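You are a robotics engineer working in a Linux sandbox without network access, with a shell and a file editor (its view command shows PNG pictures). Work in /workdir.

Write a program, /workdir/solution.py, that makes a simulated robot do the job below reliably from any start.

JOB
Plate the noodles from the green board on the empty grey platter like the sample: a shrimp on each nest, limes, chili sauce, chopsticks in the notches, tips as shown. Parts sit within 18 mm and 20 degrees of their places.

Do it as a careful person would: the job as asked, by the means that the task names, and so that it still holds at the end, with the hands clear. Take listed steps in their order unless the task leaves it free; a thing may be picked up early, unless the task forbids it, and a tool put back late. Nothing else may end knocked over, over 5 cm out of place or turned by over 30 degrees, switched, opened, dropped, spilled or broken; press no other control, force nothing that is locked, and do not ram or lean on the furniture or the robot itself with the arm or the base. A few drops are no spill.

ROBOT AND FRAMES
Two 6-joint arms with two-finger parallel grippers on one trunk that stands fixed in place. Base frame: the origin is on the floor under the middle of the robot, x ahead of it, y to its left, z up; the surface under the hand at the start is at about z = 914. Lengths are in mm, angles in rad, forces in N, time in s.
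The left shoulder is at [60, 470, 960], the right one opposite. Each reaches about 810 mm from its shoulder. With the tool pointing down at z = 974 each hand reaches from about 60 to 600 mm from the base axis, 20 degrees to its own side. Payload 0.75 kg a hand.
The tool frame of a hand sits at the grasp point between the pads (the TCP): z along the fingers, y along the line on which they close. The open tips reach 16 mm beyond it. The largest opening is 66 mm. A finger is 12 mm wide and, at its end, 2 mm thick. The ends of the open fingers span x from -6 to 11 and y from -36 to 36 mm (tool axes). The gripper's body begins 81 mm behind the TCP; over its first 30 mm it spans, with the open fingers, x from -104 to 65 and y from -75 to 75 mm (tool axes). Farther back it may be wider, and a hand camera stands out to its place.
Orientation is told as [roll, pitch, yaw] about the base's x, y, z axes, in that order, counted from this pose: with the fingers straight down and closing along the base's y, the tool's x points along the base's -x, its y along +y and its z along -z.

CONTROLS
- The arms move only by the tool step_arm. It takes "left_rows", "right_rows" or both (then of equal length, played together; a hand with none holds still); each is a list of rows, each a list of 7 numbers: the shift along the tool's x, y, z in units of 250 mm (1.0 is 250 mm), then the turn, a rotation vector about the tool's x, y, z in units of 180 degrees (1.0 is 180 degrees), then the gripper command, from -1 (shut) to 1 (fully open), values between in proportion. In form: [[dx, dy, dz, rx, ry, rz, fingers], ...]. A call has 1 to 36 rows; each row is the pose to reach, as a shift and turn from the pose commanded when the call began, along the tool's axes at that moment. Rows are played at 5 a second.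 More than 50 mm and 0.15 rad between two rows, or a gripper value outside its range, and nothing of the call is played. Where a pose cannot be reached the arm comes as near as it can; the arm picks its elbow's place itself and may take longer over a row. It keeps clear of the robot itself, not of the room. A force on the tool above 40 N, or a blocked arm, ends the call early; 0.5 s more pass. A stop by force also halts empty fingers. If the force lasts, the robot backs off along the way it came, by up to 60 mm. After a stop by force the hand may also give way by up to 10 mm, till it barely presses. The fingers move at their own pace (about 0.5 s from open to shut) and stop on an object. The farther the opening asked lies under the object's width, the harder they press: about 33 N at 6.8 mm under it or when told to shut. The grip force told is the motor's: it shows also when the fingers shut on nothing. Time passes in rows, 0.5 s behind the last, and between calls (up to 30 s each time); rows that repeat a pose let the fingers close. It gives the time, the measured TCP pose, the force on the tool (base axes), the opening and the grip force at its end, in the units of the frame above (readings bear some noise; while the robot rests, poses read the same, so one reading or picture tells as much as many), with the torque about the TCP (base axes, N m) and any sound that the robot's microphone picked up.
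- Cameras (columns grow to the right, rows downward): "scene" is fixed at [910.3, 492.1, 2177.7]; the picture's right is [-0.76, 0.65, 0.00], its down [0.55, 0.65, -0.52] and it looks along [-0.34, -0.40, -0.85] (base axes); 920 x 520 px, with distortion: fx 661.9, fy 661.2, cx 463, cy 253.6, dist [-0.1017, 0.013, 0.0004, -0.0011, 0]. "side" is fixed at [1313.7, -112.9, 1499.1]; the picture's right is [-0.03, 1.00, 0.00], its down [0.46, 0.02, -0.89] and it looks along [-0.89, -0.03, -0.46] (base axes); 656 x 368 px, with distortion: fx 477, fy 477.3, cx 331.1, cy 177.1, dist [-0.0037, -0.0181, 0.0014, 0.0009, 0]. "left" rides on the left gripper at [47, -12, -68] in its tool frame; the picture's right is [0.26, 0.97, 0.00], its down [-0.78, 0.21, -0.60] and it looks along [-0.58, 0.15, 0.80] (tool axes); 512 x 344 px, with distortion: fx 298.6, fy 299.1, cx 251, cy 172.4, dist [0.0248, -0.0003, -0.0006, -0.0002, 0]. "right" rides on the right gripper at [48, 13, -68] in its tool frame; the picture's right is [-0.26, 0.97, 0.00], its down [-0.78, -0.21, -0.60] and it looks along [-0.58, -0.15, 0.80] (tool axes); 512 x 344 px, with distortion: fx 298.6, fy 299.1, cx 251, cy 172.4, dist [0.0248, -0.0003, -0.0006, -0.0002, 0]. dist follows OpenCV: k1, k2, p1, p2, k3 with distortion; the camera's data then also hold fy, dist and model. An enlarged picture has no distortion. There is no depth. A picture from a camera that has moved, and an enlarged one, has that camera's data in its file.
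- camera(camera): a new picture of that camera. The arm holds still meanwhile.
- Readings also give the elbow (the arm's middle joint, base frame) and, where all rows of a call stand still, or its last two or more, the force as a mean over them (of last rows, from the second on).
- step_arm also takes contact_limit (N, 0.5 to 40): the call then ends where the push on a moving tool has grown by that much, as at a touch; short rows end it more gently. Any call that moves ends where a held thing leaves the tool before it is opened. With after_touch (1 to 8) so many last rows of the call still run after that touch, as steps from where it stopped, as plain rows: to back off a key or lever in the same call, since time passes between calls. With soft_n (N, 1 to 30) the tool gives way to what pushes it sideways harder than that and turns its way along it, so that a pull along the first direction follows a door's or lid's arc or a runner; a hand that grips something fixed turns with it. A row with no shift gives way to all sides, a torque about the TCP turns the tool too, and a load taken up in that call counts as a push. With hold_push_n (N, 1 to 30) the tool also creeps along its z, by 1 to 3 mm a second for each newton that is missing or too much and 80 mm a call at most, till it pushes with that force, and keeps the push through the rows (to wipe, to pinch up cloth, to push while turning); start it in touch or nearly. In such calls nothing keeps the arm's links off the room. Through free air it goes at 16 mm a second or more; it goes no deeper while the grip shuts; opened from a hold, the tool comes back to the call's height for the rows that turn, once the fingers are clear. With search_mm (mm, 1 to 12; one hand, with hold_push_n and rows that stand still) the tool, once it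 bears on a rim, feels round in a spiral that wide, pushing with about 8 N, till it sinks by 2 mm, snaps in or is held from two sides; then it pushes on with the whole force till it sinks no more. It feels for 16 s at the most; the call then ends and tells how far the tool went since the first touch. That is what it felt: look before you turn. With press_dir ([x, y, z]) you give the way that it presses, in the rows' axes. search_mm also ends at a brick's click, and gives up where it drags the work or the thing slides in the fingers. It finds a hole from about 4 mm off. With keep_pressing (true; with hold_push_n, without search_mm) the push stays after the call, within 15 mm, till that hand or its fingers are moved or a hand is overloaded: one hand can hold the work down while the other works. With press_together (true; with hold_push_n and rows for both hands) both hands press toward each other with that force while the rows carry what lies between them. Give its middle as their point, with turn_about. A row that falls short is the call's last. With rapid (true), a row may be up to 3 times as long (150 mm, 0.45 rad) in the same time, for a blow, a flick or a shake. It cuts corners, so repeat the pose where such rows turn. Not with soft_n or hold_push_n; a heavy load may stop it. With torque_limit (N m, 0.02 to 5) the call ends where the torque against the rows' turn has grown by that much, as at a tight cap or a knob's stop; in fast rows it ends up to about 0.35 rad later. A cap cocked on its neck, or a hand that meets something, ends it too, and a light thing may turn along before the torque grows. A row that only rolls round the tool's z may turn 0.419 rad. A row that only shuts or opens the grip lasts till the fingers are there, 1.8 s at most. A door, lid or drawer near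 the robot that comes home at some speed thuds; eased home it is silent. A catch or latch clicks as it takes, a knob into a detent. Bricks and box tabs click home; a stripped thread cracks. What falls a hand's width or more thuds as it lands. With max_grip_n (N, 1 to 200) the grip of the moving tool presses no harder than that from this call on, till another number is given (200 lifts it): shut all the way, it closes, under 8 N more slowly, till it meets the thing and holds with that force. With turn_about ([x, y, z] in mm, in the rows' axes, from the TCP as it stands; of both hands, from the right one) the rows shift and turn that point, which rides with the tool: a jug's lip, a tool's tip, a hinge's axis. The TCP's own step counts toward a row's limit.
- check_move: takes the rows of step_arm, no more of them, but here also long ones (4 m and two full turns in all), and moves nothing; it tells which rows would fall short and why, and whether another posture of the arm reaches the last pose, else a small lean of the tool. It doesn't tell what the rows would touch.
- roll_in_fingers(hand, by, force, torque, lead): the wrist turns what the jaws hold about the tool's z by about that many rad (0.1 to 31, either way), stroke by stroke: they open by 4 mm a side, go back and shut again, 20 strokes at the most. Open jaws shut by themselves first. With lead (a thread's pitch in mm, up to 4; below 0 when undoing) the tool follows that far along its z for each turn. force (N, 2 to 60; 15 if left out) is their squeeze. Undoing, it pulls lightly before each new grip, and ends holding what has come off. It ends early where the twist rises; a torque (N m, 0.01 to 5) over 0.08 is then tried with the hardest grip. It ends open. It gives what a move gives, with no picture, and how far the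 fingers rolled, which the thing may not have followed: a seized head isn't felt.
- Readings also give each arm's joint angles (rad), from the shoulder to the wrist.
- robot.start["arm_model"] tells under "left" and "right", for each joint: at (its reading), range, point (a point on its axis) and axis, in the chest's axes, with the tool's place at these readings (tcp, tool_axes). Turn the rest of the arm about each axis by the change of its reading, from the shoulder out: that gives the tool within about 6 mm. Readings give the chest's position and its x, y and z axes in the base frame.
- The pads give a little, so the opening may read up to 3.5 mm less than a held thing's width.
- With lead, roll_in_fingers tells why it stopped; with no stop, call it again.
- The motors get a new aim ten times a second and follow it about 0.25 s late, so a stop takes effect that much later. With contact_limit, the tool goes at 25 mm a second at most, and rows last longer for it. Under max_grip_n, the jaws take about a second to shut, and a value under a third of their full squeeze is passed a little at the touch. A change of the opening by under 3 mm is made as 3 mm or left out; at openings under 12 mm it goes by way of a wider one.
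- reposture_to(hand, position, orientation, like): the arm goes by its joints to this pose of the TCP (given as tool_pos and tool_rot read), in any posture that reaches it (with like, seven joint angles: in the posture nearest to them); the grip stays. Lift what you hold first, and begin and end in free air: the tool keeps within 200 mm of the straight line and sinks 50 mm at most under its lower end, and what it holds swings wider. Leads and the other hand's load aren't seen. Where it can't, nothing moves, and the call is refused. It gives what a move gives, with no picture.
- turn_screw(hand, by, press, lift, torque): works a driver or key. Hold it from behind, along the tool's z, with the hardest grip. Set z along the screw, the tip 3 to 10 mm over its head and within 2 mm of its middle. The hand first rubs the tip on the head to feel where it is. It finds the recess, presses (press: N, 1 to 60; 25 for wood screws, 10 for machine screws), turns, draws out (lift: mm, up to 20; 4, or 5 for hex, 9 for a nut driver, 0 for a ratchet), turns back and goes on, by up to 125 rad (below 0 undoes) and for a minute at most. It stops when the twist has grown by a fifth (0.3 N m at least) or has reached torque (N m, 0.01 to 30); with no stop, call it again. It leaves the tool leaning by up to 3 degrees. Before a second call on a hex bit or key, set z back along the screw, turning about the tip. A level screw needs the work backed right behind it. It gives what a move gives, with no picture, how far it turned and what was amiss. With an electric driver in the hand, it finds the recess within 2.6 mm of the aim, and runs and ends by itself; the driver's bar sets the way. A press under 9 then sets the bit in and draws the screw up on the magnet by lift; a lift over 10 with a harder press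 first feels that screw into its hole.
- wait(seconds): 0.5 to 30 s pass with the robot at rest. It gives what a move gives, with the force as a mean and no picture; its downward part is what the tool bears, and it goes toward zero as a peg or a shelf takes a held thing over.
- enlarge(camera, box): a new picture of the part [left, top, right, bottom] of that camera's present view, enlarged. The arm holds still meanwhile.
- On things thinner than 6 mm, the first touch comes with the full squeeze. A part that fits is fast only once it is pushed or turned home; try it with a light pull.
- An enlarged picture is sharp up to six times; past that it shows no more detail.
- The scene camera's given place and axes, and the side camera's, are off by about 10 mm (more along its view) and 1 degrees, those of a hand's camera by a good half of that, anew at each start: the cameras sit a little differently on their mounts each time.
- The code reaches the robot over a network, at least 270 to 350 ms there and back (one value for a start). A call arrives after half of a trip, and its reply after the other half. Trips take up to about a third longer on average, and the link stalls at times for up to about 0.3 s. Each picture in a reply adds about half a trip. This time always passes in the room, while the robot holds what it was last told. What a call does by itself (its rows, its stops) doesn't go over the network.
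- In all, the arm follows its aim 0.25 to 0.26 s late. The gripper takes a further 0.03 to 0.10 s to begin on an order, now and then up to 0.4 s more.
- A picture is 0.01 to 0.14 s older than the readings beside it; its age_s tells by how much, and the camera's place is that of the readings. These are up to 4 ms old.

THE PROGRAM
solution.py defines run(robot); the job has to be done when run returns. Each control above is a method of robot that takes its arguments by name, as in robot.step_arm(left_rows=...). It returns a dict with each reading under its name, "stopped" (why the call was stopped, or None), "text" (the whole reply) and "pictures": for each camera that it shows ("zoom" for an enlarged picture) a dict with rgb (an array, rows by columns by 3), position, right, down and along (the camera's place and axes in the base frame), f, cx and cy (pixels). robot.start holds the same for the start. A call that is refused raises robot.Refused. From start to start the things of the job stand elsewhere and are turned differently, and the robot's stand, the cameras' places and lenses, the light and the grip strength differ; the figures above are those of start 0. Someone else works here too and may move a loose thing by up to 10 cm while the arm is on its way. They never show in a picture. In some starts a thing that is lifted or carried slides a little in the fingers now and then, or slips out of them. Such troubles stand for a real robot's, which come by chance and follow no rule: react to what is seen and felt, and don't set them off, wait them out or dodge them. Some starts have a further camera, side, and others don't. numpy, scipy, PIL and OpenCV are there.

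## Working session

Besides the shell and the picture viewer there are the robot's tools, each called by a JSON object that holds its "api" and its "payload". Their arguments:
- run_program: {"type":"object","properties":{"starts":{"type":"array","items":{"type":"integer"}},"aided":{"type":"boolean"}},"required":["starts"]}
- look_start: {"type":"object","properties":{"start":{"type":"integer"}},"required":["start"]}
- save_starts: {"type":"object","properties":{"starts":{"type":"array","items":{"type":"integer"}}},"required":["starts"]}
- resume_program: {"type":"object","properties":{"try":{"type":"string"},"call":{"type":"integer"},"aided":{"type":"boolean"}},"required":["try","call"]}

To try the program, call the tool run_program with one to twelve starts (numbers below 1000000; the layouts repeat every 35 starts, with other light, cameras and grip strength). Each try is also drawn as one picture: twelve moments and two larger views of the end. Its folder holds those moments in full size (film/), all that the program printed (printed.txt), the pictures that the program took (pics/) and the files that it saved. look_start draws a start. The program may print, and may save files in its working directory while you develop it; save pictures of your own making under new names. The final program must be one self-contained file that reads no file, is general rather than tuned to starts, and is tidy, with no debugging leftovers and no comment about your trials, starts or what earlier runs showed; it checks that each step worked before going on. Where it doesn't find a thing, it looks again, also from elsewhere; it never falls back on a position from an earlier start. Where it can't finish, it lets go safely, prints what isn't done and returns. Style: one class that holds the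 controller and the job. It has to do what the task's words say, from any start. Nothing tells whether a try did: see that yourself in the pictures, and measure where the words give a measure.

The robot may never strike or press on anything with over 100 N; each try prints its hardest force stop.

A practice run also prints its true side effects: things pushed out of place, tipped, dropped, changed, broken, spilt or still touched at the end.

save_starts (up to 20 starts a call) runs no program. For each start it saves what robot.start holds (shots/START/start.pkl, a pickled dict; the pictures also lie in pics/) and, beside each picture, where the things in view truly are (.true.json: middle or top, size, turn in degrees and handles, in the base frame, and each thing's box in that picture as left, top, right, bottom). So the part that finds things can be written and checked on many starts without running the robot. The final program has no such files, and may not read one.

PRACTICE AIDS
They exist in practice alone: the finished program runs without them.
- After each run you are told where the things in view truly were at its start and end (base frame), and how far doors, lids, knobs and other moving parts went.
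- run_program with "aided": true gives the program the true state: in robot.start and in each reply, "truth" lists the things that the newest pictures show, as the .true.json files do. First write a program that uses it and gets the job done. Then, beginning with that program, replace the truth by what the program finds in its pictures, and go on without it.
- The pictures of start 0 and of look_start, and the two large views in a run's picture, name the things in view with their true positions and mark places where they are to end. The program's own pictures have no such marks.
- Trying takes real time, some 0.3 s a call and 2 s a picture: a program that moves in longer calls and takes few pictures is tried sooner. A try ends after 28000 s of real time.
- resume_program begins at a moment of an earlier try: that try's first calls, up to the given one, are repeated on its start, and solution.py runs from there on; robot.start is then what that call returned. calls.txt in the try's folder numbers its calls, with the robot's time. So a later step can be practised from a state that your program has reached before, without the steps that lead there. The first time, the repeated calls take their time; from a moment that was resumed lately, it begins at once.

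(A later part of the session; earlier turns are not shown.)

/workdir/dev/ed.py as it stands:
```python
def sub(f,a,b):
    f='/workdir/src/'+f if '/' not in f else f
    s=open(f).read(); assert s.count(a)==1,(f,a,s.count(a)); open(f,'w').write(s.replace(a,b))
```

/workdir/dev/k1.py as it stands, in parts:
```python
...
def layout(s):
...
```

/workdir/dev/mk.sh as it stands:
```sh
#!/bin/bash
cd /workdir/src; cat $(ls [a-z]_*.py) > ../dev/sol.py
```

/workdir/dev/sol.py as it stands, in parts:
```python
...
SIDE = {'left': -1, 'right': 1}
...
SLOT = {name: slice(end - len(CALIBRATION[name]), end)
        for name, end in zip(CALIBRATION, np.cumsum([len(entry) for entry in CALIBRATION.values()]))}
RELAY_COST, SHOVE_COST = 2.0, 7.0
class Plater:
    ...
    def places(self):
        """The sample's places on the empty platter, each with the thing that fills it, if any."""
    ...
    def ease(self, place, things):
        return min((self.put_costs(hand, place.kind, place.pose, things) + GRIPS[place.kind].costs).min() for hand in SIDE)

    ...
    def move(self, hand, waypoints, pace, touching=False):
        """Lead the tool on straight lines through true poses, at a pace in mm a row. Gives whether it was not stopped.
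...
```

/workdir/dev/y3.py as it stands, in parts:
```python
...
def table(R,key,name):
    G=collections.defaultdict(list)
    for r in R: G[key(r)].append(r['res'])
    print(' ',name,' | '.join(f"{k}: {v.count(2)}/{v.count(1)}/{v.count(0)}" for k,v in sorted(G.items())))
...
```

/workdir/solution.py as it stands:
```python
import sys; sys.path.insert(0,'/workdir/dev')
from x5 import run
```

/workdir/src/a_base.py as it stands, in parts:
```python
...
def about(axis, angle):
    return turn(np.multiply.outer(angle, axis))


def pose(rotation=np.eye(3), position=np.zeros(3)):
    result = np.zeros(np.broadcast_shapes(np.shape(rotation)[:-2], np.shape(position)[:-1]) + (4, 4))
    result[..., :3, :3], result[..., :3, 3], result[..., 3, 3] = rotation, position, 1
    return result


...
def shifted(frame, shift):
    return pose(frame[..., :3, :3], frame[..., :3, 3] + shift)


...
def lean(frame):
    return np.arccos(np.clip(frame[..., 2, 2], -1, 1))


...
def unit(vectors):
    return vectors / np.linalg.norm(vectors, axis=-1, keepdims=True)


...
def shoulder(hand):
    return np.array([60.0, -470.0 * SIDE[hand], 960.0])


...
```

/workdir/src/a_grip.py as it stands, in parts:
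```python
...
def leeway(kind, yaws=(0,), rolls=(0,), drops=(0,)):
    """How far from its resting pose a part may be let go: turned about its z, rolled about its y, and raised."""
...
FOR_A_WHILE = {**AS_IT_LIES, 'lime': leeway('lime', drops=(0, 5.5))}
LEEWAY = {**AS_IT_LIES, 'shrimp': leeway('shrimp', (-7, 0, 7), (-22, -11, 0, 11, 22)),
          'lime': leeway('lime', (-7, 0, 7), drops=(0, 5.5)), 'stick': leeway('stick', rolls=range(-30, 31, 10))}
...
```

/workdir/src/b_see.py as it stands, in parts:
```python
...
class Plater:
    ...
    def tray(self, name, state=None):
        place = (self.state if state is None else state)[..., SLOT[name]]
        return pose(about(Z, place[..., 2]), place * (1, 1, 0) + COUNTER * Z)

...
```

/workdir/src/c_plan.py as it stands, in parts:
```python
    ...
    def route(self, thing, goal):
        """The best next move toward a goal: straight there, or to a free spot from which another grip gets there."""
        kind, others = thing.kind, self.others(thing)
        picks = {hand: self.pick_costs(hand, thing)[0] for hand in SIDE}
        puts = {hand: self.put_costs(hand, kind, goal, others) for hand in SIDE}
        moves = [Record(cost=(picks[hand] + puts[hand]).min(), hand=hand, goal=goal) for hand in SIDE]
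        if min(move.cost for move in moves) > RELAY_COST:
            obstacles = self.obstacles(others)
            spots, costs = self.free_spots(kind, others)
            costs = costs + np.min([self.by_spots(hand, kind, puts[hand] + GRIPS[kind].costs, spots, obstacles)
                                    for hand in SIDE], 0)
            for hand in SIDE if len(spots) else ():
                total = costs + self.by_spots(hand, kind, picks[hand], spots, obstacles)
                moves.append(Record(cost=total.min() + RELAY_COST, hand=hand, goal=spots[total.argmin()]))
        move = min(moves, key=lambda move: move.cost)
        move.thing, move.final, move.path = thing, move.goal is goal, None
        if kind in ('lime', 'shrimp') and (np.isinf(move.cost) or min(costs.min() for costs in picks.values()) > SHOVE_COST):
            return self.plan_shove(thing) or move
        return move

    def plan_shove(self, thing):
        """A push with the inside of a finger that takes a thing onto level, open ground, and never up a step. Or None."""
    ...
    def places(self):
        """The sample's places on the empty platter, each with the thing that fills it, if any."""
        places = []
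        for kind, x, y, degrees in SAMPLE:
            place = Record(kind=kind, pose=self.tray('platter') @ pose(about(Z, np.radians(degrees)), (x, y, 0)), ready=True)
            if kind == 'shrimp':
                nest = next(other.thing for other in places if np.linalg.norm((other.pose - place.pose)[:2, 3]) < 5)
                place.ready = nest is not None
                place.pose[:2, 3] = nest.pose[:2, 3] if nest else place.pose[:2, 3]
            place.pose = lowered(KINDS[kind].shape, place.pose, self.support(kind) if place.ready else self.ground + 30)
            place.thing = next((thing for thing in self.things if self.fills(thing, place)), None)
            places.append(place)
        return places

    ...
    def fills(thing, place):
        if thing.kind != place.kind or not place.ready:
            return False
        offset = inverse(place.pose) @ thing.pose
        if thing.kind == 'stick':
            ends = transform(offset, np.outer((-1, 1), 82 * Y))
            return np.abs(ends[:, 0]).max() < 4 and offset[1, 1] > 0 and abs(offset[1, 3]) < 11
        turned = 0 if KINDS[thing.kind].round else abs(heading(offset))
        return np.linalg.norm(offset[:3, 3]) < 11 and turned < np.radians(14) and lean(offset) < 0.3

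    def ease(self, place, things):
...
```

```bash
cd /workdir; cat src/e_job.py; cat dev/harness.py; cat dev/k1.py
```

```text
    # -------------------------------------------------------------------------------------- looking

    def zoom_on(self, name, margin):
        """An enlarged view of a tray, the things nearest to it and a margin."""
        points = np.vstack([transform(self.tray(name), grid(*np.outer(TRAY_SIZE[name], (-0.5, 0.5)), (20,))),
                            *(transform(thing.pose, 0.7 * KINDS[thing.kind].shape.skin)
                              for thing in self.things if self.nearest_tray(thing) == name)])
        return self.picture('scene', (points[:, None] + margin * np.array([X, -X, Y, -Y])).reshape(-1, 3))

    def view_pose(self, hand, spot, roll, tilt):
        """A pose from which the hand's camera sees a spot on the counter."""
        bearing = np.arctan2(*(spot[:2] - shoulder(hand)[:2])[::-1])
        axes = about(Z, bearing) @ about(Y, -tilt) @ DOWN @ about(Z, roll)
        sight = axes @ unit(np.array([-0.4, 0, 1]))
        return self.within_reach(hand, pose(axes, np.append(spot[:2], COUNTER) + 150 * sight / sight[2]))

    def calibrate(self):
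        """Find the trays, and fit the cameras and the arms to their outlines in views from all sides."""
        self.grip = dict.fromkeys(SIDE, 1.0)
        for hand in SIDE:
            self.park(hand)
        whole = self.picture('scene')
        if not all(self.find_tray(whole, name) for name in TRAYS):
            return False
        views = [self.zoom_on(name, 70) for name in TRAYS]
        for hand, name in (('left', 'board'), ('right', 'platter')):
            for roll, tilt, along in ((-2.3, 0.5, 90), (-1.4, 0, -90), (-0.5, 0.3, 60), (0.4, 0, -60), (1.3, 0.5, 90),
                                      (2.2, 0.1, -90), (0.8, 0.6, None)):
                spot = (transform(self.tray(name), along * X[None])[0] if along else
                        (self.tray('board')[:3, 3] + self.tray('platter')[:3, 3]) / 2)
                self.travel(hand, self.view_pose(hand, spot, roll * SIDE[hand], tilt), 42)
                views.append(self.picture(hand))
            self.park(hand)
            if not self.fit_fingers(hand, views[-7:]):
                return False
        wrong = self.fit_trays(views, (35, 30, 25, 25, 20, 15, 12, 10, 8, 6, 5, 4, 3, 3, 2, 2, 1.5))
        self.spread *= 6
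        whole.pose = self.camera(whole, self.state)
        self.find_front_edge(whole)
        self.orient_board(views[1])
        self.weigh_notches(views[0])
        return len(wrong) < 6 and not any(sight.view.name == 'scene' for sight in wrong)

    def survey(self):
        """Bring all knowledge up to date from the scene camera, with both arms out of its way."""
        for hand in SIDE:
            self.park(hand)
        for margin in (50, 140):
            for name in TRAYS:
                for moved in self.observe(self.zoom_on(name, margin)):
                    self.find_tray(self.picture('scene'), moved)
                    self.fit_trays([self.zoom_on(moved, 70)], (15, 12, 10, 8, 6, 5, 4, 3, 2, 1.5))
                    self.observe(self.zoom_on(moved, margin))
            if not self.missing():
                return

    def search(self):
        """Look round the trays from close by, until all parts are known."""
        for hand, name in (('left', 'board'), ('right', 'platter')):
            for x, y in ((-1, -1), (0, -1), (1, -1), (1, 1), (0, 1), (-1, 1)):
                if self.missing():
                    spot = transform(self.tray(name), np.array([[150 * x, 0.4 * TRAY_SIZE[name][1] * y, 0]]))[0]
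                    self.travel(hand, self.view_pose(hand, spot, self.rng.uniform(-1, 1), 0.3))
                    self.look(hand)
            self.park(hand)

    def look(self, hand, focus=None):
        """Learn from the hand's camera. Gives the names of the trays that are not where they were."""
        view = self.picture(hand)
        if self.held and self.held.kind != 'stick':
            self.check_held(view)
        return self.observe(view, focus)

    def check_held(self, view):
        """Measure how the part sits between the fingers. (A chopstick is squared up by them.)"""
        thing, tool = self.held, view.pose @ inverse(self.eye(view.name, self.state))
        expected, back = tool @ thing.in_hand, inverse(view.pose)
        evidence = evidence_for(view, thing.kind, view.hidden)
        area = agreement(view, thing.kind, evidence, back @ expected)[1] * (1 - NEUTRAL)

        def judge(poses):
            change = difference(thing.in_hand, inverse(tool) @ poses)
            doubt = 0.006 * np.linalg.norm(change * (1, 1, 4, 30, 30, 20), axis=-1)
            return poses, agreement(view, thing.kind, evidence, back @ poses)[0] / area - doubt
        play = KINDS[thing.kind].play + (0, 0, 3, 0, 0, 0)
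        thing.pose = climb(judge, expected[None], 0.6 * play, 10, self.rng)[0]
        self.polish(view, thing, view.hidden)
        thing.match = self.quality(view, thing, view.hidden)[1]
        thing.in_hand = inverse(tool) @ thing.pose

    # -------------------------------------------------------------------------------------- the job

    def approach(self, move):
        """Bring the hand over a thing and look at it from there, until the grip is settled. Gives that grip, or None."""
        hand, thing, grip = move.hand, move.thing, self.choose_grip(move)
        for attempt in range(4):
            before, self.grip[hand] = grip, 2 * grip.opening / OPEN - 1
            if not self.travel(hand, grip.tool @ pose(position=-48 * Z)):
                self.failed_grips.append(grip.tool)
                return None
            self.look(hand, thing)
            grip = self.choose_grip(move, before.tool) if self.knows(thing) else None
            if grip is None:
                break
            change = difference(before.tool, grip.tool)
            if np.linalg.norm(change[:3]) < 8 and np.linalg.norm(change[3:]) < 0.25:
                return grip
        self.failed_grips.append(before.tool)
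        return None

    def pick(self, move):
        """Take a thing and try the grip with a short lift. Gives whether it is in the hand."""
        hand, thing, grip = move.hand, move.thing, self.approach(move)
        if grip is None:
            return False
        self.grip[hand] = 2 * grip.opening / OPEN - 1
        tips = fingers_at(grip.tool, grip.opening)
        touch = thing.kind == 'lime' and (tips[:, 2] - height_at(self.ground, tips)).min() < FLOOR_GAP + 1
        if (self.move(hand, [grip.tool @ pose(position=-36 * Z)], 8) and self.settle(hand, shifted(grip.tool, 2 * touch * Z), 6)
                and (not touch or self.touch_down(hand, grip.tool))):
            thing.width, start = self.set_fingers(hand, 0, max_grip_n=GRIP_FORCE[thing.kind]), self.tool(hand)
            if abs(thing.width + 1 - grip.width) < 0.1 * grip.width + 3:
                self.move(hand, [shifted(start, 9 * Z)], 3)
                if self.set_fingers(hand, 0) > thing.width - 1.5:
                    self.things, self.held = self.others(thing), thing
                    thing.origin, thing.in_hand = start, inverse(grip.tool) @ thing.pose
                    thing.in_hand[[0, 2], 3] = (inverse(start) @ thing.pose)[[0, 2], 3]
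                    return True
                if self.readings[hand + '_gripper_width'] > 0.6 * thing.width:
                    self.move(hand, [shifted(start, 2 * Z)], 3, touching=True)
        self.failed_grips.append(grip.tool)
        self.let_go(hand, grip.opening)
        return False

    def shove(self, move):
        """Push a thing along a planned path, if a close look finds it where it was taken to be."""
        hand, thing, before = move.hand, move.thing, move.thing.pose
        self.grip[hand] = 2 * move.opening / OPEN - 1
        if self.travel(hand, move.path[0] @ pose(position=-48 * Z)):
            self.look(hand, thing)
            if self.knows(thing) and np.linalg.norm(difference(before, thing.pose) * (1, 1, 1, 12, 12, 12)) < 6:
                if self.move(hand, [move.path[0] @ pose(position=-36 * Z)], 8) and self.settle(hand, move.path[0], 6):
                    self.move(hand, move.path[1:], 5, touching=True)
                    self.move(hand, [move.path[-2]], 5, touching=True)
                self.things = self.others(thing)
                self.let_go(hand, move.opening)

    def let_go(self, hand, opening):
        """Open the fingers and draw them back along their length."""
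        self.held = None
        self.set_fingers(hand, opening)
        self.move(hand, [self.tool(hand) @ pose(position=-back * Z) for back in (12, 50)], 10)

    def put_pose(self, hand, goal):
        """The best tool pose that sets the held part down on a goal, or None."""
        thing, width = self.held, self.readings[hand + '_gripper_width']
        turns, drops = LEEWAY[thing.kind], np.array([0, 1, 2, 3.5, 5])
        tools = shifted((goal @ turns.poses @ inverse(thing.in_hand))[:, None], np.outer(drops, Z))
        costs = self.strain(hand, tools, min(width + 11, OPEN), width, self.obstacles(self.things))
        costs = costs + turns.costs[:, None] + 0.7 * drops
        return tools.reshape(-1, 4, 4)[costs.argmin()] if np.isfinite(costs).any() else None

    def carry(self, hand, goal):
        """Bring the held part over a goal and check there how it sits in the fingers. Gives the tool's last pose, or None."""
        tool = self.put_pose(hand, goal)
        for attempt in range(4):
            if tool is None or not self.travel(hand, shifted(tool, 14 * Z), 24):
                break
            trays = {name: self.tray(name) for name in TRAYS}
            name = self.nearest_tray(Record(pose=goal))
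            if name in self.look(hand):
                break
            goal = self.tray(name) @ inverse(trays[name]) @ goal
            before, tool = tool, self.put_pose(hand, goal)
            if tool is not None and np.linalg.norm(difference(before, tool) * (1, 1, 1, 40, 40, 40)) < 14:
                return tool
        return None

    def put(self, move):
        """Set the held part down on its goal or, where that fails, back where it was."""
        hand, thing = move.hand, self.held
        tool = self.carry(hand, move.goal)
        if tool is None and self.still_holds(hand):
            self.failed_grips.append(thing.origin)
            tool = shifted(thing.origin, Z)
            self.travel(hand, shifted(tool, 14 * Z), 24)
        if tool is not None and self.settle(hand, shifted(tool, 6 * Z), 6):
            self.move(hand, [shifted(tool, -Z)], 3, touching=True)
        if self.readings[hand + '_gripper_width'] > 0.6 * thing.width:
            thing.pose = levelled(KINDS[thing.kind].shape, self.tool(hand) @ thing.in_hand, self.support(thing.kind))
            self.things.append(thing)
        self.let_go(hand, min(thing.width + 11, OPEN))
        self.look(hand, thing)

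    def work(self):
        """Gives the places that are still empty at the end."""
        if not any(self.calibrate() for attempt in range(2)):
            return self.places()
        if self.notch_vote < 0:
            self.state[SLOT['platter']][2] += np.pi
            self.map_ground()
        searches = 0
        for attempt in range(80):
            self.survey()
            places = self.places()
            move = self.next_move(places)
            if move is None:
                if all(place.thing for place in places) or searches == 3:
                    break
                searches += 1
                self.search()
                continue
            self.tries[move.thing.kind] += 1
            if move.path is not None:
                self.shove(move)
            elif self.pick(move):
                self.put(move)
        return [place for place in places if not place.thing]


def run(robot):
    empty = Plater(robot).work()
    print('Not done: ' + ', '.join(place.kind for place in empty) if empty else 'All parts are plated.')
"""development wrapper: logs everything, the controller itself never sees the truth"""
import pickle,time,traceback,sys
from sol import *
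import sol,viz
np.set_printoptions(linewidth=220,suppress=True,precision=1)
NAME={'noodle nest':'nest','jumbo shrimp':'shrimp','lime wedge':'lime','chili sauce dish':'dish','red chopstick':'stick'}
class Log:
    def __init__(s,robot,start=None):
        s.r=robot; s.start=start or robot.start; s.Refused=robot.Refused; s.n=0; s.truth=s.start.get('truth'); s.f=open('log.pkl','wb'); pickle.dump(('start',{},s.start),s.f); s.t0=time.time()
    def __getattr__(s,name):
        def f(**k):
            r=getattr(s.r,name)(**k); s.n+=1; q=dict(r); q['pictures']={}
            for c,p in r.get('pictures',{}).items():
                q['pictures'][c]=dict(p,rgb=cv2.imencode('.png',p['rgb'])[1]); s.truth=r.get('truth')
            pickle.dump((name,k,q),s.f); s.f.flush(); return r
        return f
OUT=None
def say(*a):
    global OUT
    OUT=OUT or open('dbg.txt','w'); print(*a,file=OUT,flush=True)
class Dbg(Plater):
    mv=None; sights=()
    def play(s,hand,aims,**k):
        s.mv=s.mv or open('moves.pkl','wb'); s.played=aims; return super().play(hand,aims,**k)
    def tag(s): return f"[{s.robot.n} {s.readings['t']:.0f}s]"
    def move(s,hand,w,pace,**k):
        q0=joints_of(hand,s.read_tool(hand)); a0=s.aim[hand]; s.played=[]; ok=super().move(hand,w,pace,**k); pickle.dump(dict(hand=hand,q0=q0,a0=a0,aims=np.array(s.played),a1=s.aim[hand],q1=joints_of(hand,s.read_tool(hand)),ok=ok,pace=pace,held=s.held and s.held.kind,n=s.robot.n),s.mv); s.mv.flush(); T=s.within_reach(hand,w[-1]); M=s.tool(hand)
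        say(s.tag(),'   move',hand[0],pace,'to',T[:3,3],'err',M[:3,3]-T[:3,3],f'{np.degrees(np.linalg.norm(difference(T,M)[3:])):.1f}',f'up {s.upward_push(hand):.1f}','w',s.readings[hand+'_gripper_width'],s.readings[hand+'_finger_force'],(s.readings['stopped'] or '')[:70],'SHORT'*('out of reach' in s.readings['text']),s.readings.get('sound') or s.readings.get('sounds') or ''); return ok
    def set_fingers(s,hand,o,**k):
        w=super().set_fingers(hand,o,**k); say(s.tag(),'   fingers',round(o,1),'->',w,s.readings[hand+'_finger_force'],(s.readings['stopped'] or '')[:60]); return w
    def cmp(s,t):
        T=[x for x in s.robot.truth or [] if NAME.get(x['name'])==t.kind]
        if not T: return ''
        G=s.gauge(); p=transform(G,t.pose[None,:3,3])[0]; x=min(T,key=lambda x:np.linalg.norm(p-x['centre']))
        return f"err {p-x['centre']} yaw {0 if KINDS[t.kind].round else np.degrees(wrapped(np.arctan2(t.pose[1,0],t.pose[0,0])+heading(G)-np.radians(x['yaw']))):.0f} tilt {np.degrees(lean(t.pose)):.0f}/{x['tilt']}"
    def gauge(s):
        s.tt=getattr(s,'tt',{})
        for x in (s.robot.start.get('truth') or [])*(not s.tt)+(s.robot.truth or []): s.tt[x['name']]=np.array(x['centre'],float)
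        try: A=np.array([s.tt['oblong platter'],s.tt['garnish board']])[:,:2]
        except KeyError: return np.eye(4)
        B=np.array([s.tray('platter')[:2,3],s.tray('board')[:2,3]]); a=np.arctan2(*(A[1]-A[0])[::-1])-np.arctan2(*(B[1]-B[0])[::-1]); R=about(Z,a)
        return pose(R,np.append(A.mean(0),0)-R@np.append(B.mean(0),0))
    def observe(s,view,*a,**k):
        old={id(t):(t,t.pose.copy()) for t in s.things}; w=super().observe(view,*a,**k); o=[]
        for t in s.things:
            if id(t) not in old: o.append(f'\n        NEW {t.kind} {t.pose[:3,3]} m{t.match:.2f} e{t.edge:.2f} {s.cmp(t)}')
            else:
                d=difference(old.pop(id(t))[1],t.pose); d[5]*=not KINDS[t.kind].round
                if np.linalg.norm(d[:3])>2.5 or np.linalg.norm(d[3:])>.15 or t is getattr(s,'focus',None) and view.name!='scene': o.append(f'\n        upd {t.kind} {t.pose[:3,3]} by {np.linalg.norm(d[:3]):.1f}/{np.degrees(np.linalg.norm(d[3:])):.0f} m{t.match:.2f} e{t.edge:.2f} {s.cmp(t)}')
        for t,p in old.values(): o.append(f'\n        LOST {t.kind} {p[:3,3]} m{t.match:.2f}')
        say(s.tag(),'  see',view.name,' '.join(f'{x.name[0]}{x.share*10:.0f}' for x in s.sights if x.share==x.share),'WRONG'*len(w),*o)
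        cv2.imwrite(f'v{s.robot.n:03d}.jpg',viz.draw(s,view),[1,85]); return w
    def check_held(s,view):
        old=s.held.in_hand; super().check_held(view); d=difference(old,s.held.in_hand); say(s.tag(),'  held',s.held.kind,'shift(tool)',s.held.in_hand[:3,3]-old[:3,3],'turn',np.degrees(old[:3,:3]@d[3:]),f'm{s.held.match:.2f} e{s.held.edge:.2f}',s.cmp(s.held))
    def calibrate(s):
        ok=super().calibrate(); G=s.gauge(); say(s.tag(),'calibrated',ok,'vote',round(s.notch_vote,1),' '.join(f'{x.name[0]}{x.share*10:.0f}' for x in s.sights if x.share==x.share),'gauge',G[:2,3],'edge',np.polyval(s.front_edge,[-300,100,500]),*[np.degrees(s.state[SLOT[h,'joints']]) for h in SIDE]); return ok
    def dump(s):
        D={k:v for k,v in s.__dict__.items() if k not in('robot','mv','sights','ground','wider_ground','focus','room','fits')}
        D['things']=[Record(**{k:(None if k=='view' else v) for k,v in t.__dict__.items()}) for t in s.things]
        D['readings']={k:v for k,v in s.readings.items() if k!='pictures'}; D['n']=s.robot.n; D['truth']=s.robot.truth
        pickle.dump(D,open(f'st{s.robot.n:03d}.pkl','wb'))
    @classmethod
    def resumed(cls,robot,folder,n):
        import lg
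        D=pickle.load(open(f'/workdir/runs/{folder}/st{n:03d}.pkl','rb')); start=pickle.load(open(f'/workdir/runs/{folder}/log.pkl','rb'))[2]
        robot=Log(robot,start); robot.n=D.pop('n'); robot.truth=D.pop('truth'); s=cls(robot); s.__dict__.update(D); s.map_ground(); return s
    def next_move(s,places):
        s.dump(); t0=time.time(); m=super().next_move(places); say(s.tag(),'PLACES',''.join('x' if p.thing else '-' for p in places),'missing',s.missing(),f'real {time.time()-s.robot.t0:.0f}s')
        if m: s.focus=m.thing; say(s.tag(),'MOVE',m.thing.kind,m.hand,'shove' if m.path is not None else 'final' if m.final else 'relay',f'cost {m.cost:.1f}',m.thing.pose[:3,3],f'lean {np.degrees(lean(m.thing.pose)):.0f}','->',(m.goal if m.path is None else m.path[-1])[:3,3],s.cmp(m.thing))
        return m
    def choose_grip(s,m,near=None):
        g=super().choose_grip(m,near); say(s.tag(),'  grip',g and f'w{g.width} tilt {180-np.degrees(lean(g.tool)):.0f} at {g.tool[:3,3]}'); return g
    def pick(s,m):
        ok=super().pick(m)
        if not ok: say(s.tag(),'PICK FAILED')
        return ok
def run(robot,cls=Dbg):
    try:
        P=cls(Log(robot)); e=P.work(); print('empty:',[p.kind for p in e or []]); say('END',[p.kind for p in e or []])
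    except Exception: say(traceback.format_exc()); print(traceback.format_exc()[-600:])
# kinematic dry run of the planner on the true layouts
import sys,time,pickle,json; t0=time.time()
from sol import *
np.set_printoptions(linewidth=220,suppress=True,precision=1)
NAME={'noodle nest':'nest','jumbo shrimp':'shrimp','lime wedge':'lime','chili sauce dish':'dish','red chopstick':'stick'}
def layout(s):
    P=Plater(Record(start=pickle.load(open(f'/workdir/shots/{s}/start.pkl','rb')))); T={}
    for c in('scene','side','left','right'):
        try: L=json.load(open(f'/workdir/shots/{s}/pics/000_{c}.true.json'))['things']
        except FileNotFoundError: continue
        for t in L: T[t['name'],tuple(t['centre'])]=t
    T=list(T.values())
    for n,k in(('oblong platter','platter'),('garnish board','board')):
        t=[t for t in T if t['name']==n][0]; P.state[SLOT[k]]=*t['centre'][:2],np.radians(t['yaw'])
    P.front_edge=(1e-4,-.02,min(P.state[SLOT['board']][0]-190,305)); P.map_ground()
    for t in T:
        if t['name'] in NAME:
            k=NAME[t['name']]; sh=KINDS[k].shape; tilt=t['tilt'] if t['tilt']<90 else abs(t['tilt']-120); R=about(Z,np.radians(t['yaw']+180*(t['tilt']>=90)))
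            az=np.linspace(0,2*np.pi,72); C=pose(turn(np.radians(tilt)*np.c_[np.cos(az),np.sin(az),0*az])@R,t['centre']); C=lowered(sh,C,P.ground)
            P.things.append(Record(kind=k,pose=C[C[:,2,3].argmin()]))
    return P
if __name__=='__main__':
 print('import',time.time()-t0,{k:len(g.costs) for k,g in GRIPS.items()})
 for s in map(int,sys.argv[1:]):
    try: P=layout(s)
    except IndexError: print(s,'no truth'); continue
    t0=time.time(); o=[]
    for r in range(30):
        pl=P.places()
        if all(p.thing for p in pl): break
        m=P.next_move(pl)
        if not m: o.append('STUCK '+str([p.kind for p in pl if not p.thing])); break
        if m.path is not None:
            th=m.thing; d=(m.path[-1]-m.path[0])[:3,3]*(1,1,0); d*=1-7/np.linalg.norm(d); th.pose=levelled(KINDS[th.kind].shape,shifted(th.pose,d),P.ground); o.append(f'{th.kind[:2]}{m.hand[0].upper()}~{m.cost:.0f}{d[:2].round()}t{180-np.degrees(lean(m.path[0])):.0f}'); continue
        g=P.choose_grip(m); th=m.thing; G=inverse(th.pose)@g.tool; tools=m.goal@LEEWAY[th.kind].poses@G
        c=P.strain(m.hand,tools,g.opening,g.width,P.obstacles([t for t in P.things if t is not th]))+LEEWAY[th.kind].costs
        o+=(th.kind in('lime',) or m.cost>5.5)*[f"{th.kind[:2]}{m.hand[0].upper()}{'' if m.final else '>'}{m.cost:.0f}[{180-np.degrees(lean(g.tool)):.0f},{180-np.degrees(lean(tools[c.argmin()])):.0f}{'' if th.kind not in('shrimp','lime') else ',w%.0f'%g.width}]"]; th.pose=m.goal
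    print(s,len(P.things),r,f'{time.time()-t0:.0f}s',' '.join(o),flush=True)
```

```bash
cd /workdir/dev; sed -i "s/o+=(th.kind in('lime',) or m.cost>5.5)\*/o+=bool(th.kind in('lime',) or m.cost>5.5)*/" k1.py; ./mk.sh; (timeout 560 python k1.py 0 1 2 3 4 5 6 7 9 10 11 12 13 14 15 17 > /tmp/ka.txt 2>&1 &); timeout 560 python k1.py 18 20 21 22 23 24 25 26 27 28 29 30 31 33 34 > /tmp/kb.txt 2>&1; sleep 5; cat /tmp/ka.txt /tmp/kb.txt | cut -c1-330
```

```text
import 1.285416841506958 {'nest': 52, 'dish': 52, 'lime': 360, 'shrimp': 416, 'stick': 312}
0 11 18 12s liL>7[17,16,w23] liR0[8,8,w22] liL>8[40,40,w52] liR1[18,18,w22]
1 11 19 13s liL8[48,48,w52] liL~9[-12. -21.]t0 liR3[25,25,w22]
2 11 19 11s liL2[33,33,w22] liL>8[41,41,w22] liR0[8,8,w22]
3 11 17 11s liL1[18,18,w22] liL>7[2,32,w52] liL0[8,8,w22] stL>8[32,32] stL>8[32,32]
4 11 20 18s liR3[24,24,w52] liL~11[-42. -42.]t32 liR2[16,16,w52]
5 11 20 20s liL>10[32,40,w23] liR2[25,25,w22] liL~10[-6. 24.]t0 liL>3[8,8,w22] liR0[8,8,w22] stL6[48,49] stL6[48,49]
6 11 19 11s neL>6[0,0] shL>12[0,0,w44] shR10[48,54,w43] shL>6[0,0,w44] liL>11[16,16,w52] liR9[41,41,w22] liL>6[33,33,w22] liR2[25,25,w22]
7 11 14 8s liL3[25,25,w22] liL>4[16,16,w52] liR0[8,8,w22] stL>9[0,0] stR6[32,33] stL>9[0,0] stR6[32,33]
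9 11 20 19s liL>3[11,11,w22] liR1[11,11,w22] liL~11[-60.   0.]t32 liL>4[16,16,w52] liR0[8,8,w22]
10 11 15 14s liL>4[8,8,w22] liR0[8,8,w22] liL>6[33,33,w22] liR0[11,11,w22]
11 11 18 19s liR1[25,25,w22] liL~14[-18. -30.]t32 liR~15[-25.   0.]t32 liR3[25,25,w22] stL>6[8,8]
12 11 13 9s liL>3[8,8,w22] liR0[0,0,w52] liL>3[11,11,w22] liR0[8,8,w22] stL6[48,51] stL6[48,49]
13 11 17 10s liL>4[11,11,w22] liR1[11,11,w22] liL>5[12,16,w52] liR0[11,11,w22] stL>6[0,0]
14 11 19 14s neL>6[0,0] shL>11[0,0,w44] shR8[48,54,w43] shL>6[0,0,w44] liL>11[8,8,w52] liR9[41,41,w22] liL>6[3,16,w23] liR2[25,25,w22]
15 11 19 16s liL>3[8,8,w22] liR0[8,8,w22] liL>3[11,11,w22] liR0[8,8,w22]
17 11 19 15s liR2[33,33,w22] liR3[24,24,w52]
import 1.2870216369628906 {'nest': 52, 'dish': 52, 'lime': 360, 'shrimp': 416, 'stick': 312}
18 11 16 11s liL>4[18,18,w22] liR0[8,8,w22] liL~8[ -6. -24.]t0 liL4[33,33,w22] stL>7[0,0] stL>6[0,0]
20 11 20 14s shL>6[16,16,w44] liL>3[8,8,w22] liR0[8,8,w22] liL>3[8,8,w52] liR0[8,8,w22] stL>6[0,0]
21 11 19 14s liL>3[8,8,w22] liR0[8,8,w22] liL>5[25,25,w22] liR0[8,8,w22]
22 11 19 13s liL2[33,33,w22] liL>4[18,18,w22] liR0[8,8,w22]
23 11 20 17s liL>4[0,0,w52] liR1[18,18,w22] liL~13[18. 30.]t32 liL>7[40,40,w52] liR0[8,8,w22]
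24 11 18 13s liL>9[18,18,w22] liR5[33,33,w22] liL>7[6,16,w23] liR1[18,18,w22]
25 11 19 16s shL>6[8,8,w44] liL>4[0,0,w52] liR2[25,25,w22] liL>3[18,18,w22] liR0[11,11,w22]
26 11 29 32s neL>6[0,0] shL~8[-12. -22.]t0 shL~8[-12. -22.]t0 shL~8[-12. -22.]t0 shL~8[13. 22.]t0 shL~8[-12. -22.]t0 shL~8[12. 22.]t0 shL~8[-12. -22.]t0 shL~8[12. 22.]t0 shL~8[-12. -22.]t0 shL~8[12. 22.]t0 shL~8[-12. -22.]t0 shL~8[12. 22.]t0 shL~8[-12. -22.]t0 shL~8[12. 22.]t0 shL~8[-12. -22.]t0 shL~8[12. 22.]t0 shL~8[-12. -22.]
27 11 17 14s liL>3[8,8,w22] liR0[11,11,w22] liL>3[8,8,w52] liR0[8,8,w22] stL6[48,49] stL6[48,49]
28 11 17 17s liR3[32,32,w52] liL2[33,33,w22]
29 11 20 16s liL>5[33,33,w22] liR0[8,8,w22] liL~10[-18. -30.]t0 liL1[18,18,w22]
30 11 15 9s liL>3[8,8,w22] liR0[8,8,w22] liL>3[11,11,w22] liR0[8,8,w22] stL>7[0,0] stL>6[0,0]
31 11 22 18s shL>6[14,48,w44] liL>6[32,32,w52] liR0[8,8,w22] liL~10[-60.   0.]t32 liL>3[8,8,w52] liR1[18,18,w22]
33 11 14 9s shL>8[8,8,w44] liL5[3,32,w52] liL>5[18,18,w22] liL2[24,24,w52]
34 11 22 18s liL>3[11,11,w22] liR0[8,8,w22] liL~13[12. 22.]t32 liL>7[40,40,w52] liR0[8,8,w22]
```

```bash
cd /workdir/dev; cat > k2.py <<'E'
from k1 import *
for s in map(int,sys.argv[1:]):
    try: P=layout(s)
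    except IndexError: continue
    pl=P.places(); done=[]
    o=[]
    for p in pl:
        if p.kind=='shrimp':
            n=[t for t in done if t.kind=='nest']
        o.append(f"{p.kind[:2]}{P.ease(p,[t for t in done if t.kind=='nest' and np.linalg.norm((t.pose-p.pose)[:2,3])<5]):.1f}"); done.append(Record(kind=p.kind,pose=p.pose))
    print(s,P.state[SLOT['platter']][:2].round(),round(np.degrees(P.state[SLOT['platter']][2])),' '.join(o))
E
python k2.py 26 6 14 0 1 2 3 4 5 7 9 10 11 12 13 15 17 18 20 21 22 23 24 25 27 28 29 30 31 33 34
```

```text
26 [502. -53.] -164 ne0.1 ne0.5 ne2.4 sh0.8 sh3.2 shinf li1.5 li4.3 di0.2 st0.0 st0.3
6 [521. -97.] -166 ne0.1 ne0.5 ne2.0 sh0.4 sh2.4 sh6.5 li1.3 li3.9 di0.1 st0.0 st0.2
14 [513. -92.] -165 ne0.0 ne0.5 ne2.0 sh0.3 sh2.3 sh6.3 li1.2 li3.8 di0.1 st0.0 st0.2
0 [ 468. -164.] -11 ne0.1 ne0.0 ne0.0 sh0.3 sh0.0 sh0.0 li0.1 li0.1 di0.0 st0.3 st0.5
1 [ 465. -167.] -85 ne0.0 ne0.1 ne0.2 sh0.0 sh0.1 sh0.5 li0.1 li0.1 di0.0 st0.0 st0.3
2 [ 472. -132.] -91 ne0.0 ne0.2 ne0.6 sh0.1 sh0.2 sh0.9 li0.1 li0.7 di0.0 st0.0 st0.3
3 [405. -68.] -77 ne0.0 ne0.2 ne0.0 sh0.1 sh0.2 sh0.3 li0.1 li0.1 di0.0 st0.0 st0.3
4 [ 468. -219.] -11 ne0.0 ne0.0 ne0.0 sh0.1 sh0.0 sh0.0 li0.1 li0.1 di0.0 st0.1 st0.5
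5 [ 464. -143.] 31 ne0.1 ne0.0 ne0.0 sh0.4 sh0.1 sh0.1 li0.1 li0.1 di0.1 st1.1 st2.3
7 [456. -43.] -7 ne0.5 ne0.2 ne0.0 sh1.0 sh0.2 sh0.1 li0.1 li0.1 di0.1 st1.0 st1.5
9 [ 533. -147.] -32 ne0.5 ne0.2 ne0.2 sh0.9 sh0.5 sh0.2 li0.1 li0.1 di0.1 st0.5 st0.9
10 [ 454. -139.] -6 ne0.1 ne0.0 ne0.0 sh0.3 sh0.0 sh0.0 li0.1 li0.1 di0.0 st0.3 st0.5
11 [ 454. -148.] 5 ne0.1 ne0.0 ne0.0 sh0.3 sh0.1 sh0.0 li0.1 li0.1 di0.0 st0.4 st0.8
12 [496. -69.] 21 ne0.5 ne0.1 ne0.0 sh1.3 sh0.9 sh0.1 li0.1 li0.1 di0.7 st3.1 st3.9
13 [ 529. -112.] -25 ne0.5 ne0.2 ne0.2 sh1.5 sh0.6 sh0.2 li0.2 li0.1 di0.1 st0.8 st1.5
15 [ 487. -157.] 2 ne0.1 ne0.0 ne0.0 sh1.0 sh0.1 sh0.0 li0.1 li0.1 di0.0 st0.8 st1.2
17 [ 514. -226.] -17 ne0.1 ne0.0 ne0.0 sh0.3 sh0.0 sh0.0 li0.1 li0.1 di0.0 st0.3 st0.5
18 [441. -87.] -26 ne0.2 ne0.1 ne0.1 sh0.4 sh0.2 sh0.1 li0.1 li0.1 di0.0 st0.1 st0.3
20 [ 501. -120.] -3 ne0.4 ne0.1 ne0.0 sh1.6 sh0.3 sh0.0 li0.1 li0.1 di0.1 st1.2 st1.7
21 [ 499. -153.] 98 ne0.0 ne0.0 ne0.0 sh0.0 sh0.0 sh0.0 li0.1 li0.1 di0.2 st0.5 st0.9
22 [ 492. -165.] -80 ne0.1 ne0.2 ne0.5 sh0.1 sh0.2 sh0.5 li0.1 li0.3 di0.0 st0.0 st0.2
23 [ 468. -169.] 175 ne0.0 ne0.0 ne0.2 sh0.1 sh0.1 sh1.6 li0.1 li0.5 di0.0 st0.0 st0.2
24 [468. -73.] 170 ne0.0 ne0.1 ne0.9 sh0.0 sh0.3 sh2.4 li1.1 li3.4 di0.2 st0.0 st0.2
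25 [ 474. -148.] -179 ne0.0 ne0.0 ne0.3 sh0.1 sh0.1 sh2.4 li0.1 li1.1 di0.0 st0.0 st0.2
27 [ 518. -105.] 35 ne0.5 ne0.0 ne0.0 sh1.4 sh0.2 sh0.1 li0.1 li0.1 di0.9 st3.4 st4.1
28 [ 397. -201.] -86 ne0.0 ne0.0 ne0.0 sh0.0 sh0.0 sh0.0 li0.1 li0.1 di0.0 st0.0 st0.3
29 [ 376. -168.] -91 ne0.0 ne0.0 ne0.0 sh0.0 sh0.0 sh0.1 li0.1 li0.1 di0.0 st0.0 st0.3
30 [ 494. -104.] 14 ne0.4 ne0.0 ne0.0 sh1.9 sh0.3 sh0.1 li0.1 li0.1 di0.2 st2.3 st3.0
31 [ 482. -213.] 34 ne0.0 ne0.0 ne0.0 sh0.1 sh0.1 sh0.1 li0.1 li0.1 di0.0 st1.1 st1.2
33 [467. -25.] -170 ne0.1 ne0.5 ne1.4 sh0.3 sh1.7 sh3.2 li0.8 li3.6 di0.2 st0.0 st0.2
34 [ 469. -169.] 16 ne0.1 ne0.0 ne0.0 sh0.4 sh0.1 sh0.1 li0.1 li0.1 di0.0 st0.8 st1.2
```

```bash
cd /workdir/dev; cat ed.py; cat > e.py <<'E'
from ed import sub
sub('c_plan.py',"""            place = Record(kind=kind, pose=self.tray('platter') @ pose(about(Z, np.radians(degrees)), (x, y, 0)), ready=True)
""","""            ideal = self.tray('platter') @ pose(about(Z, np.radians(degrees)), (x, y, 0))
            inward = min(((shoulder(hand) - ideal[:3, 3]) * (1, 1, 0) for hand in SIDE), key=np.linalg.norm)
            nearer = 0 if kind == 'stick' else np.clip((np.linalg.norm(inward) - 630) / 6, 0, 9)
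            place = Record(kind=kind, ideal=ideal, pose=shifted(ideal, nearer * unit(inward)), ready=True)
""")
sub('c_plan.py','''"""The sample's places on the empty platter, each with the thing that fills it, if any."""''','''"""The sample's places on the empty platter (the farthest a little nearer), each with the thing that fills it."""''')
sub('c_plan.py',"""        return np.linalg.norm(offset[:3, 3]) < 11 and turned < np.radians(14) and lean(offset) < 0.3
""","""        return (np.linalg.norm(offset[:3, 3]) < 11 and np.linalg.norm((thing.pose - place.ideal)[:2, 3]) < 15
                and turned < np.radians(15) and lean(offset) < 0.3)
""")
sub('c_plan.py',"""        if kind in ('lime', 'shrimp') and (np.isinf(move.cost) or min(costs.min() for costs in picks.values()) > SHOVE_COST):
            return self.plan_shove(thing) or move
""","""        best_pick, best_put = (min(costs.min() for costs in table.values()) for table in (picks, puts))
        if kind in ('lime', 'shrimp') and np.isfinite(best_put) and (np.isinf(move.cost) or best_pick > SHOVE_COST):
            return self.plan_shove(thing) or move
""")
sub('a_grip.py',"leeway('shrimp', (-7, 0, 7), (-22, -11, 0, 11, 22))","leeway('shrimp', (-10, -5, 0, 5, 10), range(-33, 34, 11))")
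E
python e.py; ./mk.sh; python k2.py 26 6 14 24 33; python k1.py 26 6 14 24 33 | cut -c1-300
```

```text
def sub(f,a,b):
    f='/workdir/src/'+f if '/' not in f else f
    s=open(f).read(); assert s.count(a)==1,(f,a,s.count(a)); open(f,'w').write(s.replace(a,b))
26 [502. -53.] -164 ne0.1 ne0.5 ne2.6 sh0.8 sh3.2 sh7.2 li1.5 li3.4 di0.2 st0.0 st0.3
6 [521. -97.] -166 ne0.1 ne0.5 ne2.2 sh0.4 sh2.2 sh5.9 li1.2 li3.5 di0.1 st0.0 st0.2
14 [513. -92.] -165 ne0.0 ne0.5 ne2.0 sh0.3 sh2.1 sh5.7 li1.1 li3.3 di0.1 st0.0 st0.2
24 [468. -73.] 170 ne0.0 ne0.1 ne0.9 sh0.0 sh0.3 sh2.4 li1.1 li2.9 di0.2 st0.0 st0.2
33 [467. -25.] -170 ne0.1 ne0.5 ne1.4 sh0.3 sh1.7 sh3.1 li0.8 li2.3 di0.2 st0.0 st0.2
import 1.0385181903839111 {'nest': 52, 'dish': 52, 'lime': 360, 'shrimp': 416, 'stick': 312}
26 11 15 14s neL>7[0,0] shL>13[14,16,w43] shR10[32,44,w43] shL6[48,48,w44] liL5[12,48,w52] liL4[32,32,w52]
6 11 19 18s neL>6[0,0] shL>10[0,0,w44] shR8[40,46,w43] shL>6[0,0,w44] liL>11[16,16,w52] liR9[49,49,w22] liL>6[33,33,w22] liR2[25,25,w22]
14 11 19 20s neL>6[0,0] shL>10[0,0,w44] shR7[40,46,w43] shL>6[0,0,w44] liL>10[8,8,w52] liR9[41,41,w22] liL>6[3,16,w23] liR2[25,25,w22]
24 11 18 20s liL>8[18,18,w22] liR5[33,33,w22] liL>7[6,16,w23] liR1[18,18,w22]
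33 11 14 13s shL>7[8,8,w44] liL4[3,32,w52] liL>5[11,11,w22] liR3[25,25,w22]
```

```bash
cd /workdir; printf "import sys; sys.path.insert(0,'/workdir/dev')\nfrom harness import run\n" > solution.py; cat dev/sum.py
```

```text
import sys,re,glob
for d in sorted(sum([glob.glob(f'/workdir/runs/{a}*') for a in sys.argv[1:]],[])):
    L=open(d+'/dbg.txt').read().split('\n'); o=[]; n=''
    last=''
    for l in L:
        m=re.match(r'\[(\d+) (\d+)s\]',l); n=m[1] if m else n
        if 'calibrated' in l: o.append('cal '+' '.join(l.split()[3:6]))
        if ' MOVE ' in l: w=l.split(); o.append(f"{n}:{w[3][:2]}{w[4][0].upper()}{'>'*(w[5]=='relay')}{'~'*(w[5]=='shove')}{float(w[7]):.0f}")
        if 'PICK FAILED' in l: o.append('FAIL')
        if 'LOST' in l: o.append('lost-'+l.split()[1][:2])
        if 'WRONG' in l: o.append('WRONG')
        if 'SHORT' in l: o.append('SHORT@'+n)
        if 'stopped' in l: o.append(('DROP@' if 'held' in l else 'STOP@')+n)
        if 'missing' in l and 'missing []' not in l: o.append('miss'+re.search(r'missing (\[.*\])',l)[1].replace("'",''))
        if 'PLACES' in l: last=l.split()[3]+' '+l.split()[1]+' real '+l.split()[-1]
        if 'Error' in l or l.startswith('END'): o.append(l[:150])
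    print(d.split('/')[-1],' '.join(o),'|',last)
```

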